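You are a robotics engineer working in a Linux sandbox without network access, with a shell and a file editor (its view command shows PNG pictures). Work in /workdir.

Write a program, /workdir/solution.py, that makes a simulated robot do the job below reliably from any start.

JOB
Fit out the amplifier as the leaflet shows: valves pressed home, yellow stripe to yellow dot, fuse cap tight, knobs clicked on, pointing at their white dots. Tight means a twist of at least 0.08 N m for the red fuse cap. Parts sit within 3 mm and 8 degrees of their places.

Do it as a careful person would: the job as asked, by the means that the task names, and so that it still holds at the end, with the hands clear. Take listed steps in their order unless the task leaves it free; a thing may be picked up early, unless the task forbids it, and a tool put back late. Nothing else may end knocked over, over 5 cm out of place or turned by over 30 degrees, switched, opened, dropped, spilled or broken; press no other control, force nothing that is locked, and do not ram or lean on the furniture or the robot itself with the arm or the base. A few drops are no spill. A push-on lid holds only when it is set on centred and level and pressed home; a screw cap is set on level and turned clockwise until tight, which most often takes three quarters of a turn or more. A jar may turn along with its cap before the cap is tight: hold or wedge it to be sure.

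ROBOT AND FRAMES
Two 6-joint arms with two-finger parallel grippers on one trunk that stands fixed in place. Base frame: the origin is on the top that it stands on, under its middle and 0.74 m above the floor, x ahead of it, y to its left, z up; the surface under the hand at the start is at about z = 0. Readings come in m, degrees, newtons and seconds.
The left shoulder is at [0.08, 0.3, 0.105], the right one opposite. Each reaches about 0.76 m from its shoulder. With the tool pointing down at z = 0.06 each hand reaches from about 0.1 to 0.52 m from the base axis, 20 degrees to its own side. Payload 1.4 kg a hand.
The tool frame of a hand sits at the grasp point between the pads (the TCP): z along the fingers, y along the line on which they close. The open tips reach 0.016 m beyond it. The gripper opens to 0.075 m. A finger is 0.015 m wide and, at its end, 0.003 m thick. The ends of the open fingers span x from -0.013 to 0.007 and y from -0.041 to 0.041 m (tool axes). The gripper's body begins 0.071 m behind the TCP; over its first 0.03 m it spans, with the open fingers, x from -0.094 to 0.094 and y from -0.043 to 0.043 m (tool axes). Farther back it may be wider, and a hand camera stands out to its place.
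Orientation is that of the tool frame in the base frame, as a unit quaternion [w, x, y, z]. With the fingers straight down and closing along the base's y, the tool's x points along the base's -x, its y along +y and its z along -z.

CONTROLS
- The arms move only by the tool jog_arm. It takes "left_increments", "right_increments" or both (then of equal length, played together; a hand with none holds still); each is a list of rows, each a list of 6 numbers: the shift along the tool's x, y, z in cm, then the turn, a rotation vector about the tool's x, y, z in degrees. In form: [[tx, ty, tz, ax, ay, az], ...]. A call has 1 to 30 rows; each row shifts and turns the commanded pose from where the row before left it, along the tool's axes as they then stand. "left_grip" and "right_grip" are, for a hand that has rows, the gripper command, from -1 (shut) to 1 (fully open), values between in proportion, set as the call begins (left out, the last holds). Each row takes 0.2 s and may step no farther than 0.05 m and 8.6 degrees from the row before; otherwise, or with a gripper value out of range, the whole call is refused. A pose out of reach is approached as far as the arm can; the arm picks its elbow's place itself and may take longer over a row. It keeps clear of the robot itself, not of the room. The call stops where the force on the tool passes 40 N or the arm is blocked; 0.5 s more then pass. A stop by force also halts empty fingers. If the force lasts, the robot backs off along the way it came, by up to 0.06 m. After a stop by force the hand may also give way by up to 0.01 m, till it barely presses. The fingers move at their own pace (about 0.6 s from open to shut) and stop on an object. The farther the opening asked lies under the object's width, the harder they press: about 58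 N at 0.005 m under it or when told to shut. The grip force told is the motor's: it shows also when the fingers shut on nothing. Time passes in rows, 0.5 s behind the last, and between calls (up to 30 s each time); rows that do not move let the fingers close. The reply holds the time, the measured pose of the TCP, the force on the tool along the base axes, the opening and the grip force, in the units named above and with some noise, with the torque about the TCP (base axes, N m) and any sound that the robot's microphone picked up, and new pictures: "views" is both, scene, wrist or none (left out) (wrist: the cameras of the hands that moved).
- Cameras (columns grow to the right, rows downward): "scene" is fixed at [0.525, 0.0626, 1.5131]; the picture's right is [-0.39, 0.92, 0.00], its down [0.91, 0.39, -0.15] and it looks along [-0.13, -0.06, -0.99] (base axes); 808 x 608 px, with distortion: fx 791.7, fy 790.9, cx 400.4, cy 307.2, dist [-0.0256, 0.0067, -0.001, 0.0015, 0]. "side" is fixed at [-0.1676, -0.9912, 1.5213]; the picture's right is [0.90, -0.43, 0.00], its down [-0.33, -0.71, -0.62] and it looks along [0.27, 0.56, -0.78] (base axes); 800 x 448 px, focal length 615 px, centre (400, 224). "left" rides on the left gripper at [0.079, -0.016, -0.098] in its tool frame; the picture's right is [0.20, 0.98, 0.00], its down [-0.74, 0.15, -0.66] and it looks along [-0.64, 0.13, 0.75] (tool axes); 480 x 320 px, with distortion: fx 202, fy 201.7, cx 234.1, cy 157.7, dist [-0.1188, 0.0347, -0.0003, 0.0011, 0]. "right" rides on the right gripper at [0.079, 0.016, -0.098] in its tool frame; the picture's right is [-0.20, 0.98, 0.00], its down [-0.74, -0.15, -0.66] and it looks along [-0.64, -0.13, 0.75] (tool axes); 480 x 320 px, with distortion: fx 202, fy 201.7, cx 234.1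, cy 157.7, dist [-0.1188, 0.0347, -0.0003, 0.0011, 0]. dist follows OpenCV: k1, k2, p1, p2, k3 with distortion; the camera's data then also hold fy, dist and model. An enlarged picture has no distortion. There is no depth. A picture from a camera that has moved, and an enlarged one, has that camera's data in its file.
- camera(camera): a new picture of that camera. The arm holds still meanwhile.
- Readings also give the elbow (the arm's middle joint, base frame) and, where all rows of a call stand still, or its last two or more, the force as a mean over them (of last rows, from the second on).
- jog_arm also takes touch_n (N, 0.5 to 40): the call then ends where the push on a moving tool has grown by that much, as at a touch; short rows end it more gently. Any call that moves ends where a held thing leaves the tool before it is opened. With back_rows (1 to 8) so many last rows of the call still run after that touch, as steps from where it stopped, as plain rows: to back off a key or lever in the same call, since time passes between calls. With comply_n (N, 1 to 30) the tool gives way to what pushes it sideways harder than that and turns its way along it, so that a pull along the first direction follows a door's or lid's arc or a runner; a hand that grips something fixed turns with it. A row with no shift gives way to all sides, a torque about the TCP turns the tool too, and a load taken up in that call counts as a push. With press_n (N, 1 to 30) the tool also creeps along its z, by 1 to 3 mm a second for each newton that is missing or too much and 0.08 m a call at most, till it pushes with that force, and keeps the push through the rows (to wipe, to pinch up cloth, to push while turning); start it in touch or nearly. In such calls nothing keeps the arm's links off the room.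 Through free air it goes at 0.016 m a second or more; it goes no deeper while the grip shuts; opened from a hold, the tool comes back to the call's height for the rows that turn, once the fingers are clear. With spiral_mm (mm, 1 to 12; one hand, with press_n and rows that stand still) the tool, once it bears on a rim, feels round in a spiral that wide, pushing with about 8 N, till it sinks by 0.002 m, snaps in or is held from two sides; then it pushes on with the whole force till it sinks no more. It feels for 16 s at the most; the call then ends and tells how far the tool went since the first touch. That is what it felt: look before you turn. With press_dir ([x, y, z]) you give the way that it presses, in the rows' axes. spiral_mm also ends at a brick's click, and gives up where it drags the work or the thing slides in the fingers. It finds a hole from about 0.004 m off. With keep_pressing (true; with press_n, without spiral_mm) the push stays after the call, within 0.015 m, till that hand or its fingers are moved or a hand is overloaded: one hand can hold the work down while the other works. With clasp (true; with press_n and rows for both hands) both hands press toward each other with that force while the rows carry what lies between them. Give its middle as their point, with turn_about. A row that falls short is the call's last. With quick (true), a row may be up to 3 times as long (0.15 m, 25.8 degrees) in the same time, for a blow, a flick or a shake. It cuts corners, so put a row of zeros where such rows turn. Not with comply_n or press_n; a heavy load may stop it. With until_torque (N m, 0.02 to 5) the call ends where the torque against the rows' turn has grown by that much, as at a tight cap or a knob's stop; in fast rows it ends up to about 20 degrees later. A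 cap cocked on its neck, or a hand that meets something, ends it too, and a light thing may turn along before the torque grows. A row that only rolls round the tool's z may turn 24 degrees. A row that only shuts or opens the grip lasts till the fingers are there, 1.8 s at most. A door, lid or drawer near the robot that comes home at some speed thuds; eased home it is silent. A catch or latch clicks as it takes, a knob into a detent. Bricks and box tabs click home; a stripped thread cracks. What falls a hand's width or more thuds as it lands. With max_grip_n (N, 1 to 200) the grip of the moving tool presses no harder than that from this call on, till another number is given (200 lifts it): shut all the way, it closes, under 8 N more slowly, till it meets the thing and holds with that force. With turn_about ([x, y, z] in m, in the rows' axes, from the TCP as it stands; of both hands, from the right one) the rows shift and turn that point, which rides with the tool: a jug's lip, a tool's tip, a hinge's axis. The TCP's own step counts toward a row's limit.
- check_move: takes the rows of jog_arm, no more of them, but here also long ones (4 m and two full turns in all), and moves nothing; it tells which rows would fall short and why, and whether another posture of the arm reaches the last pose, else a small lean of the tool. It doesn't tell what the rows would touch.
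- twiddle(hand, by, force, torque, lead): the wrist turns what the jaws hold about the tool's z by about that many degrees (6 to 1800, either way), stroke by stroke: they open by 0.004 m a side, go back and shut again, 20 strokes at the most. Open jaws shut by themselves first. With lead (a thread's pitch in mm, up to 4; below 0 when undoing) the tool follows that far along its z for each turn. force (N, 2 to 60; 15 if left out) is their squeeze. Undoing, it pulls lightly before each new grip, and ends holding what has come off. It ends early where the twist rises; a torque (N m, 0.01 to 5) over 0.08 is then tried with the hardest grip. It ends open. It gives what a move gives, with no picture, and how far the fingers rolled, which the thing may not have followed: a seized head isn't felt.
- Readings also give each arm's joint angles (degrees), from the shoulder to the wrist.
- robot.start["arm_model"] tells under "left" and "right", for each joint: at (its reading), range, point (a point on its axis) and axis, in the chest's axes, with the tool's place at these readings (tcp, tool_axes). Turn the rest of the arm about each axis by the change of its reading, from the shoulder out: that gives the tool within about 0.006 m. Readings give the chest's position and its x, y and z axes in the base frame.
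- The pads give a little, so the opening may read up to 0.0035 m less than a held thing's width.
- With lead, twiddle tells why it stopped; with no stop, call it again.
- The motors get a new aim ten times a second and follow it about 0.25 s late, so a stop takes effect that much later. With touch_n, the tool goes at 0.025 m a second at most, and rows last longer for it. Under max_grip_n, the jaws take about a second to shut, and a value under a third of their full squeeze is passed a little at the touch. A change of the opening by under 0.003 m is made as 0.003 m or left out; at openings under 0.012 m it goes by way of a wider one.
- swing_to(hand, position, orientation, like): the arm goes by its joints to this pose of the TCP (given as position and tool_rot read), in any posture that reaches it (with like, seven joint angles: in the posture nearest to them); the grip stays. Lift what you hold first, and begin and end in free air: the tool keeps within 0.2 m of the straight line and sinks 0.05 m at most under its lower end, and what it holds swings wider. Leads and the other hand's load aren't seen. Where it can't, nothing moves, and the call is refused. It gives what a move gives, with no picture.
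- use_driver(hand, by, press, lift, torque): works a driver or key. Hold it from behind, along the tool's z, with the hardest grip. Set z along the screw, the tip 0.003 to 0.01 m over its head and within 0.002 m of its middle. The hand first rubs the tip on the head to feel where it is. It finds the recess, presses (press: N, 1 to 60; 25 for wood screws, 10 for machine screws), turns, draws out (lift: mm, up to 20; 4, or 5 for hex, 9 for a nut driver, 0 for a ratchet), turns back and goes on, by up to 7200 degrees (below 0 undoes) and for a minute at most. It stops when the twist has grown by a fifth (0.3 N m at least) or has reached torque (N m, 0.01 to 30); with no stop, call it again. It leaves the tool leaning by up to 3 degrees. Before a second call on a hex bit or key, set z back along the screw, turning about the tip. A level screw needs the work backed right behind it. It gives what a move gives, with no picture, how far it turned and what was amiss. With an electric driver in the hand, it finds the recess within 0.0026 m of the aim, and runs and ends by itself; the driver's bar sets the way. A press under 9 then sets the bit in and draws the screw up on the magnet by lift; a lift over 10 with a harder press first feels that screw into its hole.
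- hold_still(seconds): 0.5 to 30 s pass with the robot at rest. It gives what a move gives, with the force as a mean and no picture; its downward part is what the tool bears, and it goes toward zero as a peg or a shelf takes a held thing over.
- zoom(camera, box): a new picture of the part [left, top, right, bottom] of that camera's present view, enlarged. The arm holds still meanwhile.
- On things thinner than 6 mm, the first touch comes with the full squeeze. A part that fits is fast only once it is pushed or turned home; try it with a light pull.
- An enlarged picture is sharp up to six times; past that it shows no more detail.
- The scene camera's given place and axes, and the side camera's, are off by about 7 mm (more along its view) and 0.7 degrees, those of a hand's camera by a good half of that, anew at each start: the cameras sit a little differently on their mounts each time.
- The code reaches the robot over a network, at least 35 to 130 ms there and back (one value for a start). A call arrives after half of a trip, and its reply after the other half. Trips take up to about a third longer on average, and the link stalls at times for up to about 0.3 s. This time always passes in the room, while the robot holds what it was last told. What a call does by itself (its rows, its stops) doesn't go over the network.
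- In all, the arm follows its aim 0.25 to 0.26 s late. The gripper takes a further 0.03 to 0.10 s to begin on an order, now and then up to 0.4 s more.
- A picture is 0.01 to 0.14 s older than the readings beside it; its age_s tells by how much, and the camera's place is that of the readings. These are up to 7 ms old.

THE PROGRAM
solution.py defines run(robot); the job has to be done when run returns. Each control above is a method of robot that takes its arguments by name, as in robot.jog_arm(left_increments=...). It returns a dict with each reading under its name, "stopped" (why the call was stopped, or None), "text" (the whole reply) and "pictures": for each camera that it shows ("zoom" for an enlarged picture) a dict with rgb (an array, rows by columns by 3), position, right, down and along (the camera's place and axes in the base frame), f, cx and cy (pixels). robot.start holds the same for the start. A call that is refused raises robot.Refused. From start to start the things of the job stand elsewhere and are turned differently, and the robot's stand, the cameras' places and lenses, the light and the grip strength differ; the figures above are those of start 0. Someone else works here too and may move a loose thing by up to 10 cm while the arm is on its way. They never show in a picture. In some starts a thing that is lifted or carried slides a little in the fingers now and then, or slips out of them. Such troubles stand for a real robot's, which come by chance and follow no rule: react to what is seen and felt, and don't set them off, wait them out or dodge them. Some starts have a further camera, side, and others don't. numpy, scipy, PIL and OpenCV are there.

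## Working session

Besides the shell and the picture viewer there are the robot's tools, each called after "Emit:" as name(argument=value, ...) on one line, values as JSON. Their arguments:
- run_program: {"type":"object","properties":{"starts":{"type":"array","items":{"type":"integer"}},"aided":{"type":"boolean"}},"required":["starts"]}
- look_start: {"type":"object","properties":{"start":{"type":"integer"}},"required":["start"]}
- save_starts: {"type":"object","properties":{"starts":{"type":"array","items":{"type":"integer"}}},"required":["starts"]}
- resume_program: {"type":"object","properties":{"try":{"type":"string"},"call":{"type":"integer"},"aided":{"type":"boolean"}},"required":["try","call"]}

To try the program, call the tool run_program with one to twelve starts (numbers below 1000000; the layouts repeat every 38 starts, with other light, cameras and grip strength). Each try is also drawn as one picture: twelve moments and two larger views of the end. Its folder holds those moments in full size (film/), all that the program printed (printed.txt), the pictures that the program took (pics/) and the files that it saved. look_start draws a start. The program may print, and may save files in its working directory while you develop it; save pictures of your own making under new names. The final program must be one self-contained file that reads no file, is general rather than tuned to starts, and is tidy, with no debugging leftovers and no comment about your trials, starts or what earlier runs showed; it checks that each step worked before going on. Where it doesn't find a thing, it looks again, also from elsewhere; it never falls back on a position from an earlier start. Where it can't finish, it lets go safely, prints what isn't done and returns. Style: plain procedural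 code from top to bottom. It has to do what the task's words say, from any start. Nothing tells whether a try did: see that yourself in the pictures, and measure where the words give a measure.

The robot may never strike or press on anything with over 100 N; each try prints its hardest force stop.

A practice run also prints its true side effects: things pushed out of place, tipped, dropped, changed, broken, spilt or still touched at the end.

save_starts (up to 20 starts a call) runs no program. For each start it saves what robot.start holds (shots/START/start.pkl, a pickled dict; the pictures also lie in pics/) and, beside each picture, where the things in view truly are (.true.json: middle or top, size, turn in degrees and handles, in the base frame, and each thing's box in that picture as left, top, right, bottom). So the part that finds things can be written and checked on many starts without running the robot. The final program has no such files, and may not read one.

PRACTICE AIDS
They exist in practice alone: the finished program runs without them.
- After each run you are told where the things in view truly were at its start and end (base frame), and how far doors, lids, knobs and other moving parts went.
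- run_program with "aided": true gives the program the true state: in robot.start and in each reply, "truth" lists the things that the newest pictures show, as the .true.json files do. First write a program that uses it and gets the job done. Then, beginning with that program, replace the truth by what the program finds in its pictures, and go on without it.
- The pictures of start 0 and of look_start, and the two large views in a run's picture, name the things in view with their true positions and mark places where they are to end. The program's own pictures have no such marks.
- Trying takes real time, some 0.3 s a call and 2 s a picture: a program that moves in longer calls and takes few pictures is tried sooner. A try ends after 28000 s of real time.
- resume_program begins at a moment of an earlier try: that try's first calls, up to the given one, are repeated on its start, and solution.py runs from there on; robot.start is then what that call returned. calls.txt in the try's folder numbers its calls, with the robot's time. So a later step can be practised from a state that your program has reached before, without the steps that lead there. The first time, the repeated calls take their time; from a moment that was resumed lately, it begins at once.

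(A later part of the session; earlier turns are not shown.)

Emit:
run_program(starts=[50,51,52,53,54,55,56,57,58,59,60,61], aided=true)

```text
start 50: the program did not end by itself; ended at 139 s after 92 calls; force stops 0; side effects: none; picture: runs/035_start50/film.png
truly, at the start (base frame, m): amplifier chassis middle [0.476, 0.043, 0.052], turned -173.0 degrees; screening can middle [0.231, -0.066, 0.04], turned -78.0 degrees; screening can middle [0.166, -0.077, 0.04], turned 171.0 degrees; cartridge fuse middle [0.447, -0.311, 0.02], turned -75.0 degrees; tall valve middle [0.188, 0.298, 0.015], turned 72.0 degrees; tall valve middle [0.36, 0.219, 0.057], turned -90.0 degrees; tall valve middle [0.491, 0.387, 0.015], turned -70.0 degrees; tall valve middle [0.539, 0.297, 0.015], turned -95.0 degrees; fat valve middle [0.43, 0.219, 0.062], turned -90.0 degrees; short valve middle [0.29, 0.219, 0.041], turned -90.0 degrees; short valve middle [0.404, -0.152, 0.016], turned 86.0 degrees; red fuse cap middle [0.225, -0.256, 0.013], turned 13.0 degrees; cream knob middle [0.28, -0.162, 0.009], turned 25.0 degrees; cream knob middle [0.33, -0.136, 0.009], turned -149.0 degrees; cream knob middle [0.256, -0.34, 0.009], turned 122.0 degrees; large valve block middle [0.36, 0.252, 0.009], turned -90.0 degrees
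truly, at the end (base frame, m): amplifier chassis middle [0.476, 0.043, 0.052], turned -173.0 degrees; screening can middle [0.231, -0.066, 0.04], turned -78.0 degrees; screening can middle [0.166, -0.077, 0.04], turned 171.0 degrees; tall valve middle [0.188, 0.298, 0.015], turned 72.0 degrees; tall valve middle [0.36, 0.219, 0.057], turned -90.0 degrees; tall valve middle [0.491, 0.387, 0.015], turned -70.0 degrees; tall valve middle [0.539, 0.297, 0.015], turned -95.0 degrees; fat valve middle [0.43, 0.219, 0.062], turned -90.0 degrees; short valve middle [0.29, 0.219, 0.041], turned -90.0 degrees; short valve middle [0.404, -0.152, 0.016], turned 86.0 degrees; red fuse cap middle [0.225, -0.256, 0.013], turned 13.0 degrees; cream knob middle [0.28, -0.162, 0.009], turned 25.0 degrees; cream knob middle [0.33, -0.136, 0.009], turned -149.0 degrees; cream knob middle [0.256, -0.34, 0.009], turned 122.0 degrees

start 51: the program ran to its end; ended at 331 s after 195 calls; force stops 0; side effects: none; picture: runs/035_start51/film.png
truly, at the start (base frame, m): amplifier chassis middle [0.352, -0.345, 0.052], turned -88.0 degrees; screening can middle [0.121, -0.51, 0.04], turned -93.0 degrees; screening can middle [0.342, -0.689, 0.04], turned 47.0 degrees; cartridge fuse middle [0.434, -0.643, 0.02], turned -95.0 degrees; tall valve middle [0.242, 0.016, 0.015], turned 84.0 degrees; tall valve middle [0.36, -0.131, 0.057], turned -90.0 degrees; tall valve middle [0.372, 0.019, 0.015], turned -41.0 degrees; tall valve middle [0.465, 0.04, 0.015], turned 153.0 degrees; fat valve middle [0.548, -0.104, 0.023], turned 169.0 degrees; short valve middle [0.138, -0.195, 0.016], turned 180.0 degrees; short valve middle [0.383, -0.61, 0.018], turned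 175.0 degrees; red fuse cap middle [0.199, -0.634, 0.013], turned 89.0 degrees; cream knob middle [0.28, -0.573, 0.009], turned -63.0 degrees; cream knob middle [0.106, -0.415, 0.009], turned -143.0 degrees; cream knob middle [0.116, -0.593, 0.009], turned -36.0 degrees; black key middle [0.416, 0.293, 0.017], turned -90.0 degrees
truly, at the end (base frame, m): amplifier chassis middle [0.352, -0.345, 0.052], turned -88.0 degrees; screening can middle [0.121, -0.51, 0.04], turned -93.0 degrees; screening can middle [0.342, -0.689, 0.04], turned 47.0 degrees; tall valve middle [0.242, 0.016, 0.015], turned 84.0 degrees; tall valve middle [0.36, -0.131, 0.057], turned -90.0 degrees; tall valve middle [0.372, 0.019, 0.015], turned -41.0 degrees; tall valve middle [0.465, 0.04, 0.015], turned 153.0 degrees; fat valve middle [0.548, -0.104, 0.023], turned 169.0 degrees; short valve middle [0.138, -0.195, 0.016], turned 180.0 degrees; short valve middle [0.383, -0.61, 0.018], turned 175.0 degrees; red fuse cap middle [0.199, -0.634, 0.013], turned 89.0 degrees; cream knob middle [0.28, -0.573, 0.009], turned -63.0 degrees; cream knob middle [0.106, -0.415, 0.009], turned -143.0 degrees; cream knob middle [0.116, -0.593, 0.009], turned -36.0 degrees; key stop rail middle [0.21, 0.49, 0.007], turned -90.0 degrees; brass thumb nut middle [0.212, 0.32, 0.008], turned -90.0 degrees

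start 52: the program did not end by itself; ended at 143 s after 86 calls; force stops 0; side effects: none; picture: runs/035_start52/film.png
truly, at the start (base frame, m): amplifier chassis middle [0.38, -0.056, 0.052], turned -87.0 degrees; screening can middle [0.492, -0.286, 0.04], turned -20.0 degrees; screening can middle [0.288, -0.417, 0.04], turned 62.0 degrees; cartridge fuse middle [0.42, -0.368, 0.02], turned -86.0 degrees; tall valve middle [0.298, 0.338, 0.015], turned 126.0 degrees; tall valve middle [0.36, 0.169, 0.057], turned -90.0 degrees; tall valve middle [0.36, 0.235, 0.057], turned -90.0 degrees; tall valve middle [0.483, 0.313, 0.015], turned -94.0 degrees; fat valve middle [0.586, 0.119, 0.023], turned 150.0 degrees; short valve middle [0.29, 0.169, 0.041], turned -90.0 degrees; short valve middle [0.415, -0.309, 0.041], turned -86.0 degrees; red fuse cap middle [0.346, -0.332, 0.013], turned -59.0 degrees; cream knob middle [0.137, -0.236, 0.009], turned -160.0 degrees; cream knob middle [0.215, -0.185, 0.009], turned -49.0 degrees; cream knob middle [0.211, -0.323, 0.009], turned 9.0 degrees; small valve block middle [0.417, -0.335, 0.009], turned -86.0 degrees
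truly, at the end (base frame, m): amplifier chassis middle [0.38, -0.056, 0.052], turned -87.0 degrees; screening can middle [0.492, -0.286, 0.04], turned -20.0 degrees; screening can middle [0.288, -0.417, 0.04], turned 62.0 degrees; cartridge fuse middle [0.42, -0.368, 0.02], turned -86.0 degrees; tall valve middle [0.298, 0.338, 0.015], turned 126.0 degrees; tall valve middle [0.36, 0.169, 0.057], turned -90.0 degrees; tall valve middle [0.36, 0.235, 0.057], turned -90.0 degrees; tall valve middle [0.483, 0.313, 0.015], turned -94.0 degrees; fat valve middle [0.586, 0.119, 0.023], turned 150.0 degrees; short valve middle [0.29, 0.169, 0.041], turned -90.0 degrees; short valve middle [0.415, -0.309, 0.041], turned -86.0 degrees; red fuse cap middle [0.346, -0.332, 0.013], turned -59.0 degrees; cream knob middle [0.137, -0.236, 0.009], turned -160.0 degrees; cream knob middle [0.215, -0.185, 0.009], turned -49.0 degrees; cream knob middle [0.211, -0.323, 0.009], turned 9.0 degrees; brass thumb nut middle [0.212, 0.62, 0.008], turned -90.0 degrees

start 53: the program did not end by itself; ended at 174 s after 104 calls; force stops 0; side effects: none; picture: runs/035_start53/film.png
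truly, at the start (base frame, m): amplifier chassis middle [0.5, 0.193, 0.052], turned 180.0 degrees; screening can middle [0.247, 0.085, 0.04], turned 150.0 degrees; screening can middle [0.486, -0.229, 0.04], turned 103.0 degrees; cartridge fuse middle [0.384, -0.106, 0.02], turned -120.0 degrees; tall valve middle [0.238, 0.512, 0.015], turned -52.0 degrees; tall valve middle [0.339, 0.368, 0.057], turned -90.0 degrees; tall valve middle [0.512, 0.533, 0.015], turned -149.0 degrees; tall valve middle [0.628, 0.412, 0.015], turned 58.0 degrees; fat valve middle [0.538, 0.361, 0.023], turned -47.0 degrees; short valve middle [0.269, 0.367, 0.041], turned -90.0 degrees; short valve middle [0.504, -0.112, 0.016], turned 3.0 degrees; red fuse cap middle [0.262, -0.068, 0.013], turned 97.0 degrees; cream knob middle [0.314, -0.039, 0.009], turned 49.0 degrees; cream knob middle [0.184, 0.105, 0.009], turned -96.0 degrees; cream knob middle [0.207, -0.108, 0.009], turned 176.0 degrees; large valve block middle [0.339, 0.401, 0.009], turned -90.0 degrees
truly, at the end (base frame, m): amplifier chassis middle [0.5, 0.193, 0.052], turned 180.0 degrees; screening can middle [0.247, 0.085, 0.04], turned 150.0 degrees; screening can middle [0.486, -0.229, 0.04], turned 103.0 degrees; tall valve middle [0.238, 0.512, 0.015], turned -52.0 degrees; tall valve middle [0.339, 0.368, 0.057], turned -90.0 degrees; tall valve middle [0.512, 0.533, 0.015], turned -149.0 degrees; tall valve middle [0.628, 0.412, 0.015], turned 58.0 degrees; fat valve middle [0.538, 0.361, 0.023], turned -47.0 degrees; short valve middle [0.269, 0.367, 0.041], turned -90.0 degrees; short valve middle [0.504, -0.112, 0.016], turned 3.0 degrees; red fuse cap middle [0.262, -0.068, 0.013], turned 97.0 degrees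; cream knob middle [0.314, -0.039, 0.009], turned 49.0 degrees; cream knob middle [0.184, 0.105, 0.009], turned -96.0 degrees; cream knob middle [0.207, -0.108, 0.009], turned 176.0 degrees

start 54: the program ran to its end; ended at 308 s after 150 calls; force stops 0; side effects: none; picture: runs/035_start54/film.png
truly, at the start (base frame, m): amplifier chassis middle [0.317, 0.062, 0.052], turned -173.0 degrees; screening can middle [0.097, -0.149, 0.04], turned -11.0 degrees; screening can middle [0.506, -0.194, 0.04], turned 4.0 degrees; cartridge fuse middle [0.426, -0.222, 0.02], turned -77.0 degrees; tall valve middle [0.219, 0.433, 0.015], turned 72.0 degrees; tall valve middle [0.352, 0.254, 0.057], turned -90.0 degrees; tall valve middle [0.376, 0.43, 0.015], turned 133.0 degrees; tall valve middle [0.602, 0.353, 0.015], turned 127.0 degrees; fat valve middle [0.58, 0.187, 0.023], turned 158.0 degrees; short valve middle [0.282, 0.254, 0.041], turned -90.0 degrees; short valve middle [0.413, -0.163, 0.041], turned -77.0 degrees; red fuse cap middle [0.312, -0.3, 0.013], turned -4.0 degrees; cream knob middle [0.261, -0.182, 0.009], turned 120.0 degrees; cream knob middle [0.088, -0.054, 0.009], turned -37.0 degrees; cream knob middle [0.237, -0.243, 0.009], turned 97.0 degrees; large valve block middle [0.352, 0.287, 0.009], turned -90.0 degrees
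truly, at the end (base frame, m): amplifier chassis middle [0.317, 0.062, 0.052], turned -173.0 degrees; screening can middle [0.097, -0.149, 0.04], turned -11.0 degrees; screening can middle [0.506, -0.194, 0.04], turned 4.0 degrees; cartridge fuse middle [0.426, -0.222, 0.02], turned -77.0 degrees; tall valve middle [0.219, 0.433, 0.015], turned 72.0 degrees; tall valve middle [0.352, 0.254, 0.057], turned -90.0 degrees; tall valve middle [0.376, 0.43, 0.015], turned 133.0 degrees; tall valve middle [0.602, 0.353, 0.015], turned 127.0 degrees; fat valve middle [0.58, 0.187, 0.023], turned 158.0 degrees; short valve middle [0.282, 0.254, 0.041], turned -90.0 degrees; short valve middle [0.413, -0.163, 0.041], turned -77.0 degrees; red fuse cap middle [0.312, -0.3, 0.013], turned -4.0 degrees; cream knob middle [0.261, -0.182, 0.009], turned 120.0 degrees; cream knob middle [0.088, -0.054, 0.009], turned -37.0 degrees; cream knob middle [0.237, -0.243, 0.009], turned 97.0 degrees; brass thumb nut middle [0.212, 0.72, 0.008], turned -90.0 degrees

start 55: the program did not end by itself; ended at 120 s after 76 calls; force stops 0; side effects: none; picture: runs/035_start55/film.png
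truly, at the start (base frame, m): amplifier chassis middle [0.381, 0.137, 0.052], turned -91.0 degrees; screening can middle [0.455, -0.229, 0.04], turned 14.0 degrees; screening can middle [0.156, 0.091, 0.04], turned -47.0 degrees; cartridge fuse middle [0.43, -0.143, 0.02], turned -54.0 degrees; tall valve middle [0.183, 0.462, 0.057], turned -103.0 degrees; tall valve middle [0.236, 0.382, 0.057], turned -103.0 degrees; tall valve middle [0.251, 0.447, 0.057], turned -103.0 degrees; tall valve middle [0.545, 0.477, 0.015], turned -108.0 degrees; fat valve middle [0.574, 0.324, 0.023], turned 105.0 degrees; short valve middle [0.168, 0.398, 0.041], turned -103.0 degrees; short valve middle [0.492, -0.091, 0.016], turned 138.0 degrees; red fuse cap middle [0.375, -0.261, 0.013], turned -38.0 degrees; cream knob middle [0.299, -0.112, 0.009], turned 95.0 degrees; cream knob middle [0.215, 0.026, 0.009], turned -8.0 degrees; cream knob middle [0.213, -0.04, 0.009], turned -80.0 degrees; small valve block middle [0.41, -0.116, 0.009], turned -54.0 degrees
truly, at the end (base frame, m): amplifier chassis middle [0.381, 0.137, 0.052], turned -91.0 degrees; screening can middle [0.455, -0.229, 0.04], turned 14.0 degrees; screening can middle [0.156, 0.091, 0.04], turned -47.0 degrees; cartridge fuse middle [0.43, -0.143, 0.02], turned -54.0 degrees; tall valve middle [0.183, 0.462, 0.057], turned -103.0 degrees; tall valve middle [0.236, 0.382, 0.057], turned -103.0 degrees; tall valve middle [0.251, 0.447, 0.057], turned -103.0 degrees; tall valve middle [0.545, 0.477, 0.015], turned -108.0 degrees; fat valve middle [0.574, 0.324, 0.023], turned 105.0 degrees; short valve middle [0.168, 0.398, 0.041], turned -103.0 degrees; short valve middle [0.492, -0.091, 0.016],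 turned 138.0 degrees; red fuse cap middle [0.375, -0.261, 0.013], turned -38.0 degrees; cream knob middle [0.299, -0.112, 0.009], turned 95.0 degrees; cream knob middle [0.215, 0.026, 0.009], turned -8.0 degrees; cream knob middle [0.213, -0.04, 0.009], turned -80.0 degrees; large valve block middle [0.244, 0.414, 0.009], turned -103.0 degrees

start 56: the program did not end by itself; ended at 151 s after 88 calls; force stops 0; side effects: none; picture: runs/035_start56/film.png
truly, at the start (base frame, m): amplifier chassis middle [0.361, 0.133, 0.052], turned 180.0 degrees; screening can middle [0.134, -0.122, 0.04], turned -120.0 degrees; screening can middle [0.459, -0.247, 0.04], turned -144.0 degrees; cartridge fuse middle [0.411, -0.093, 0.02], turned -98.0 degrees; tall valve middle [0.255, 0.451, 0.015], turned 42.0 degrees; tall valve middle [0.36, 0.319, 0.057], turned -90.0 degrees; tall valve middle [0.36, 0.385, 0.057], turned -90.0 degrees; tall valve middle [0.463, 0.465, 0.015], turned 50.0 degrees; fat valve middle [0.529, 0.371, 0.021], turned -1.0 degrees; short valve middle [0.304, 0.276, 0.016], turned -56.0 degrees; short valve middle [0.477, -0.057, 0.016], turned 35.0 degrees; red fuse cap middle [0.381, -0.181, 0.013], turned -177.0 degrees; cream knob middle [0.291, -0.094, 0.009], turned 99.0 degrees; cream knob middle [0.273, -0.031, 0.009], turned -122.0 degrees; cream knob middle [0.215, -0.038, 0.009], turned -37.0 degrees; large valve block middle [0.36, 0.352, 0.009], turned -90.0 degrees
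truly, at the end (base frame, m): amplifier chassis middle [0.361, 0.133, 0.052], turned 180.0 degrees; screening can middle [0.134, -0.122, 0.04], turned -120.0 degrees; screening can middle [0.459, -0.247, 0.04], turned -144.0 degrees; tall valve middle [0.255, 0.451, 0.015], turned 42.0 degrees; tall valve middle [0.36, 0.319, 0.057], turned -90.0 degrees; tall valve middle [0.36, 0.385, 0.057], turned -90.0 degrees; tall valve middle [0.463, 0.465, 0.015], turned 50.0 degrees; fat valve middle [0.529, 0.371, 0.021], turned -1.0 degrees; short valve middle [0.304, 0.276, 0.016], turned -56.0 degrees; short valve middle [0.477, -0.057, 0.016], turned 35.0 degrees; red fuse cap middle [0.381, -0.181, 0.013], turned -177.0 degrees; cream knob middle [0.291, -0.094, 0.009], turned 99.0 degrees; cream knob middle [0.273, -0.031, 0.009], turned -122.0 degrees; cream knob middle [0.215, -0.038, 0.009], turned -37.0 degrees; brass thumb nut middle [0.212, 0.77, 0.008], turned -90.0 degrees

start 57: the program did not end by itself; ended at 133 s after 82 calls; force stops 0; side effects: none; picture: runs/035_start57/film.png
truly, at the start (base frame, m): amplifier chassis middle [0.39, 0.147, 0.052], turned -87.0 degrees; screening can middle [0.148, -0.12, 0.04], turned 146.0 degrees; screening can middle [0.218, 0.12, 0.04], turned 65.0 degrees; cartridge fuse middle [0.408, -0.195, 0.02], turned -75.0 degrees; tall valve middle [0.161, 0.438, 0.015], turned 133.0 degrees; tall valve middle [0.36, 0.369, 0.057], turned -90.0 degrees; tall valve middle [0.31, 0.546, 0.015], turned -94.0 degrees; tall valve middle [0.589, 0.462, 0.015], turned 63.0 degrees; fat valve middle [0.43, 0.369, 0.062], turned -90.0 degrees; short valve middle [0.29, 0.369, 0.041], turned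 -90.0 degrees; short valve middle [0.396, -0.067, 0.016], turned -37.0 degrees; red fuse cap middle [0.23, -0.199, 0.013], turned 33.0 degrees; cream knob middle [0.201, 0.05, 0.009], turned -178.0 degrees; cream knob middle [0.334, -0.065, 0.009], turned 2.0 degrees; cream knob middle [0.284, -0.102, 0.009], turned -113.0 degrees; large valve block middle [0.36, 0.402, 0.009], turned -90.0 degrees
truly, at the end (base frame, m): amplifier chassis middle [0.39, 0.147, 0.052], turned -87.0 degrees; screening can middle [0.148, -0.12, 0.04], turned 146.0 degrees; screening can middle [0.218, 0.12, 0.04], turned 65.0 degrees; tall valve middle [0.161, 0.438, 0.015], turned 133.0 degrees; tall valve middle [0.36, 0.369, 0.057], turned -90.0 degrees; tall valve middle [0.31, 0.546, 0.015], turned -94.0 degrees; tall valve middle [0.589, 0.462, 0.015], turned 63.0 degrees; fat valve middle [0.43, 0.369, 0.062], turned -90.0 degrees; short valve middle [0.29, 0.369, 0.041], turned -90.0 degrees; short valve middle [0.396, -0.067, 0.016], turned -37.0 degrees; red fuse cap middle [0.23, -0.199, 0.013], turned 33.0 degrees; cream knob middle [0.201, 0.05, 0.009], turned -178.0 degrees; cream knob middle [0.334, -0.065, 0.009], turned 2.0 degrees; cream knob middle [0.284, -0.102, 0.009], turned -113.0 degrees

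start 58: the program did not end by itself; ended at 131 s after 84 calls; force stops 0; side effects: none; picture: runs/035_start58/film.png
truly, at the start (base frame, m): amplifier chassis middle [0.335, -0.01, 0.052], turned -90.0 degrees; screening can middle [0.14, -0.06, 0.04], turned 38.0 degrees; screening can middle [0.208, -0.389, 0.04], turned -28.0 degrees; cartridge fuse middle [0.338, -0.333, 0.02], turned -82.0 degrees; tall valve middle [0.314, 0.38, 0.015], turned 51.0 degrees; tall valve middle [0.31, 0.219, 0.057], turned -90.0 degrees; tall valve middle [0.31, 0.285, 0.057], turned -90.0 degrees; tall valve middle [0.513, 0.24, 0.015], turned -134.0 degrees; fat valve middle [0.488, 0.085, 0.023], turned 163.0 degrees; short valve middle [0.24, 0.219, 0.041], turned -90.0 degrees; short valve middle [0.419, -0.242, 0.016], turned -52.0 degrees; red fuse cap middle [0.162, -0.301, 0.013], turned 134.0 degrees; cream knob middle [0.309, -0.211, 0.009], turned -92.0 degrees; cream knob middle [0.244, -0.222, 0.009], turned 94.0 degrees; cream knob middle [0.11, -0.159, 0.009], turned 86.0 degrees; small valve block middle [0.334, -0.3, 0.009], turned -82.0 degrees
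truly, at the end (base frame, m): amplifier chassis middle [0.335, -0.01, 0.052], turned -90.0 degrees; screening can middle [0.14, -0.06, 0.04], turned 38.0 degrees; screening can middle [0.208, -0.389, 0.04], turned -28.0 degrees; tall valve middle [0.314, 0.38, 0.015], turned 51.0 degrees; tall valve middle [0.31, 0.219, 0.057], turned -90.0 degrees; tall valve middle [0.31, 0.285, 0.057], turned -90.0 degrees; tall valve middle [0.513, 0.24, 0.015], turned -134.0 degrees; fat valve middle [0.488, 0.085, 0.023], turned 163.0 degrees; short valve middle [0.24, 0.219, 0.041], turned -90.0 degrees; short valve middle [0.419, -0.242, 0.016], turned -52.0 degrees; red fuse cap middle [0.162, -0.301, 0.013], turned 134.0 degrees; cream knob middle [0.309, -0.211, 0.009], turned -92.0 degrees; cream knob middle [0.244, -0.222, 0.009], turned 94.0 degrees; cream knob middle [0.11, -0.159, 0.009], turned 86.0 degrees; brass thumb nut middle [0.162, 0.67, 0.008], turned -90.0 degrees

start 59: the program did not end by itself; ended at 120 s after 77 calls; force stops 0; side effects: none; picture: runs/035_start59/film.png
truly, at the start (base frame, m): amplifier chassis middle [0.373, 0.129, 0.052], turned -88.0 degrees; screening can middle [0.087, -0.099, 0.04], turned -133.0 degrees; screening can middle [0.277, -0.275, 0.04], turned -128.0 degrees; cartridge fuse middle [0.38, -0.17, 0.02], turned -94.0 degrees; tall valve middle [0.202, 0.478, 0.015], turned 83.0 degrees; tall valve middle [0.29, 0.363, 0.057], turned -93.0 degrees; tall valve middle [0.293, 0.429, 0.057], turned -93.0 degrees; tall valve middle [0.504, 0.527, 0.015], turned -141.0 degrees; fat valve middle [0.618, 0.345, 0.023], turned 132.0 degrees; short valve middle [0.22, 0.367, 0.041], turned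 -93.0 degrees; short valve middle [0.383, -0.11, 0.041], turned -94.0 degrees; red fuse cap middle [0.242, -0.12, 0.013], turned 22.0 degrees; cream knob middle [0.19, -0.05, 0.009], turned -61.0 degrees; cream knob middle [0.219, 0.01, 0.009], turned 12.0 degrees; cream knob middle [0.105, 0.0, 0.009], turned -61.0 degrees; small valve block middle [0.382, -0.137, 0.009], turned -94.0 degrees
truly, at the end (base frame, m): amplifier chassis middle [0.373, 0.129, 0.052], turned -88.0 degrees; screening can middle [0.087, -0.099, 0.04], turned -133.0 degrees; screening can middle [0.277, -0.275, 0.04], turned -128.0 degrees; cartridge fuse middle [0.38, -0.17, 0.02], turned -94.0 degrees; tall valve middle [0.202, 0.478, 0.015], turned 83.0 degrees; tall valve middle [0.29, 0.363, 0.057], turned -93.0 degrees; tall valve middle [0.293, 0.429, 0.057], turned -93.0 degrees; tall valve middle [0.504, 0.527, 0.015], turned -141.0 degrees; fat valve middle [0.618, 0.345, 0.023], turned 132.0 degrees; short valve middle [0.22, 0.367, 0.041], turned -93.0 degrees; short valve middle [0.383, -0.11, 0.041], turned -94.0 degrees; red fuse cap middle [0.242, -0.12, 0.013], turned 22.0 degrees; cream knob middle [0.19, -0.05, 0.009], turned -61.0 degrees; cream knob middle [0.219, 0.01, 0.009], turned 12.0 degrees; cream knob middle [0.105, 0.0, 0.009], turned -61.0 degrees; large valve block middle [0.291, 0.396, 0.009], turned -93.0 degrees

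start 60: the program did not end by itself; ended at 125 s after 79 calls; force stops 0; side effects: none; picture: runs/035_start60/film.png
truly, at the start (base frame, m): amplifier chassis middle [0.335, -0.01, 0.052], turned -90.0 degrees; screening can middle [0.426, -0.387, 0.04], turned -165.0 degrees; screening can middle [0.186, -0.392, 0.04], turned 179.0 degrees; cartridge fuse middle [0.367, -0.29, 0.02], turned -75.0 degrees; tall valve middle [0.24, 0.285, 0.057], turned -90.0 degrees; tall valve middle [0.354, 0.17, 0.051], turned 81.0 degrees; tall valve middle [0.293, 0.366, 0.015], turned 46.0 degrees; tall valve middle [0.514, 0.338, 0.015], turned 40.0 degrees; fat valve middle [0.517, 0.189, 0.023], turned 161.0 degrees; short valve middle [0.24, 0.219, 0.041], turned -90.0 degrees; short valve middle [0.351, -0.232, 0.041], turned -75.0 degrees; red fuse cap middle [0.182, -0.264, 0.013], turned 74.0 degrees; cream knob middle [0.25, -0.227, 0.009], turned -75.0 degrees; cream knob middle [0.11, -0.193, 0.009], turned 153.0 degrees; cream knob middle [0.171, -0.161, 0.009], turned 8.0 degrees; small valve block middle [0.358, -0.258, 0.009], turned -75.0 degrees
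truly, at the end (base frame, m): amplifier chassis middle [0.335, -0.01, 0.052], turned -90.0 degrees; screening can middle [0.426, -0.387, 0.04], turned -165.0 degrees; screening can middle [0.186, -0.392, 0.04], turned 179.0 degrees; cartridge fuse middle [0.367, -0.29, 0.02], turned -75.0 degrees; tall valve middle [0.24, 0.285, 0.057], turned -90.0 degrees; tall valve middle [0.354, 0.17, 0.051], turned 81.0 degrees; tall valve middle [0.293, 0.366, 0.015], turned 46.0 degrees; tall valve middle [0.514, 0.338, 0.015], turned 40.0 degrees; fat valve middle [0.517, 0.189, 0.023], turned 161.0 degrees; short valve middle [0.24, 0.219, 0.041], turned -90.0 degrees; short valve middle [0.351, -0.232, 0.041], turned -75.0 degrees; red fuse cap middle [0.182, -0.264, 0.013], turned 74.0 degrees; cream knob middle [0.25, -0.227, 0.009], turned -75.0 degrees; cream knob middle [0.11, -0.193, 0.009], turned 153.0 degrees; cream knob middle [0.171, -0.161, 0.009], turned 8.0 degrees; brass thumb nut middle [0.162, 0.67, 0.008], turned -90.0 degrees

start 61: the program ran to its end; ended at 326 s after 149 calls; force stops 0; side effects: none; picture: runs/035_start61/film.png
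truly, at the start (base frame, m): amplifier chassis middle [0.375, -0.157, 0.052], turned -92.0 degrees; screening can middle [0.453, -0.541, 0.04], turned 107.0 degrees; screening can middle [0.202, -0.112, 0.04], turned -57.0 degrees; tall valve middle [0.1, 0.113, 0.015], turned 109.0 degrees; tall valve middle [0.275, 0.093, 0.057], turned -76.0 degrees; tall valve middle [0.258, 0.157, 0.057], turned -76.0 degrees; tall valve middle [0.546, 0.186, 0.015], turned 141.0 degrees; fat valve middle [0.442, 0.139, 0.023], turned -77.0 degrees; short valve middle [0.207, 0.076, 0.041], turned -76.0 degrees; short valve middle [0.464, -0.415, 0.016], turned -93.0 degrees; red fuse cap middle [0.386, -0.53, 0.013], turned -13.0 degrees; cream knob middle [0.303, -0.408, 0.009], turned 51.0 degrees; cream knob middle [0.224, -0.291, 0.009], turned -158.0 degrees; cream knob middle [0.243, -0.461, 0.009], turned -58.0 degrees; white f key middle [0.39, 0.316, 0.011], turned -90.0 degrees; black key middle [0.416, 0.359, 0.017], turned -90.0 degrees
truly, at the end (base frame, m): amplifier chassis middle [0.375, -0.157, 0.052], turned -92.0 degrees; screening can middle [0.453, -0.541, 0.04], turned 107.0 degrees; screening can middle [0.202, -0.112, 0.04], turned -57.0 degrees; cartridge fuse middle [0.399, -0.444, 0.02], turned -89.0 degrees; tall valve middle [0.1, 0.113, 0.015], turned 109.0 degrees; tall valve middle [0.275, 0.093, 0.057], turned -76.0 degrees; tall valve middle [0.258, 0.157, 0.057], turned -76.0 degrees; tall valve middle [0.546, 0.186, 0.015], turned 141.0 degrees; fat valve middle [0.442, 0.139, 0.023], turned -77.0 degrees; short valve middle [0.207, 0.076, 0.041], turned -76.0 degrees; short valve middle [0.464, -0.415, 0.016], turned -93.0 degrees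; red fuse cap middle [0.386, -0.53, 0.013], turned -13.0 degrees; cream knob middle [0.303, -0.408, 0.009], turned 51.0 degrees; cream knob middle [0.224, -0.291, 0.009], turned -158.0 degrees; cream knob middle [0.243, -0.461, 0.009], turned -58.0 degrees; brass thumb nut middle [0.212, 0.52, 0.008], turned -90.0 degrees
```

```bash
cd /workdir; for s in 50 51 52 53 54 55 56 57 58 59 60 61; do echo "$s: $(stat -c %y runs/035_start$s/film.png | cut -c12-19) $(stat -c %y runs/035_start$s/log.txt | cut -c12-19) $(tail -1 runs/035_start$s/calls.txt) | $(tail -1 runs/035_start$s/log.txt | cut -c1-110) | $(tail -c 200 runs/035_start$s/printed.txt)"; done; free -m; df -h /workdir /tmp; nproc; du -sh runs
```

```text
50: 00:00:00 21:36:54 92 138.6 s zoom | [63]   resync right [ 0.1  0.8 -1.2  0.8 -0.2 -0.2] [ 0.1  0.7 -1.   0.7 -0.3 -0. ] | 
51: 00:00:00 21:45:17 195 331.1 s zoom | [195] END t 330.80 cpu 86.07 {'jog_arm': (71, 127), 'zoom': (118, 116), 'swing_to': (6, 3)} | 
52: 00:00:00 21:36:23 86 142.7 s zoom | [44]   resync right [ 0.  -0.5  0.7 -0.9  0.5  0.4] [-0.1 -0.3  0.3 -0.2  0.3  0.2] | 
53: 00:00:00 21:36:41 104 174.2 s zoom | [62]   resync right [-0.2  0.7 -0.9  1.   0.2 -0.1] [-0.1  0.6 -0.7  0.8  0.3 -0.1] | 
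54: 00:00:00 21:44:30 150 308.2 s zoom | [150] END t 308.00 cpu 74.61 {'jog_arm': (60, 120), 'zoom': (84, 131), 'swing_to': (6, 3)} | 
55: 00:00:00 21:36:42 76 120.0 s zoom | [63]   resync right [-0.  -0.5  1.3 -0.7 -0.2 -0.2] [-0.  -0.3  0.6 -0.4 -0.3 -0.2] | 
56: 00:00:00 21:36:32 88 151.4 s zoom | [41]   resync right [ 0.  -0.6  1.7 -0.7 -0.1  0.4] [ 0.  -0.4  1.3 -0.5 -0.1  0.4] | 
57: 00:00:00 21:35:10 82 133.0 s zoom |  | 
58: 00:00:00 21:36:18 84 131.0 s zoom | [53]   resync right [ 0.4  0.4 -1.1  0.8 -0.5  0.6] [ 0.2  0.5 -0.8  0.6 -0.5  0.3] | 
59: 00:00:00 21:36:38 77 120.0 s zoom | [62]   resync right [-0.1  0.6 -0.9  0.7 -0.1 -0.3] [-0.1  0.5 -0.7  0.6  0.  -0.2] | 
60: 00:00:00 21:35:09 79 125.2 s zoom |  | 
61: 00:00:00 21:43:59 149 326.1 s zoom | [149] END t 326.00 cpu 78.26 {'jog_arm': (69, 122), 'zoom': (70, 119), 'swing_to': (10, 5)} | 
               total        used        free      shared  buff/cache   available
Mem:            3984         343        3592          13         271        3641
Swap:              0           0           0
Filesystem      Size  Used Avail Use% Mounted on
/dev/vda        252G  7.9G   74G  10% /
/dev/vda        252G  7.9G   74G  10% /
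2
5.4G	runs
```

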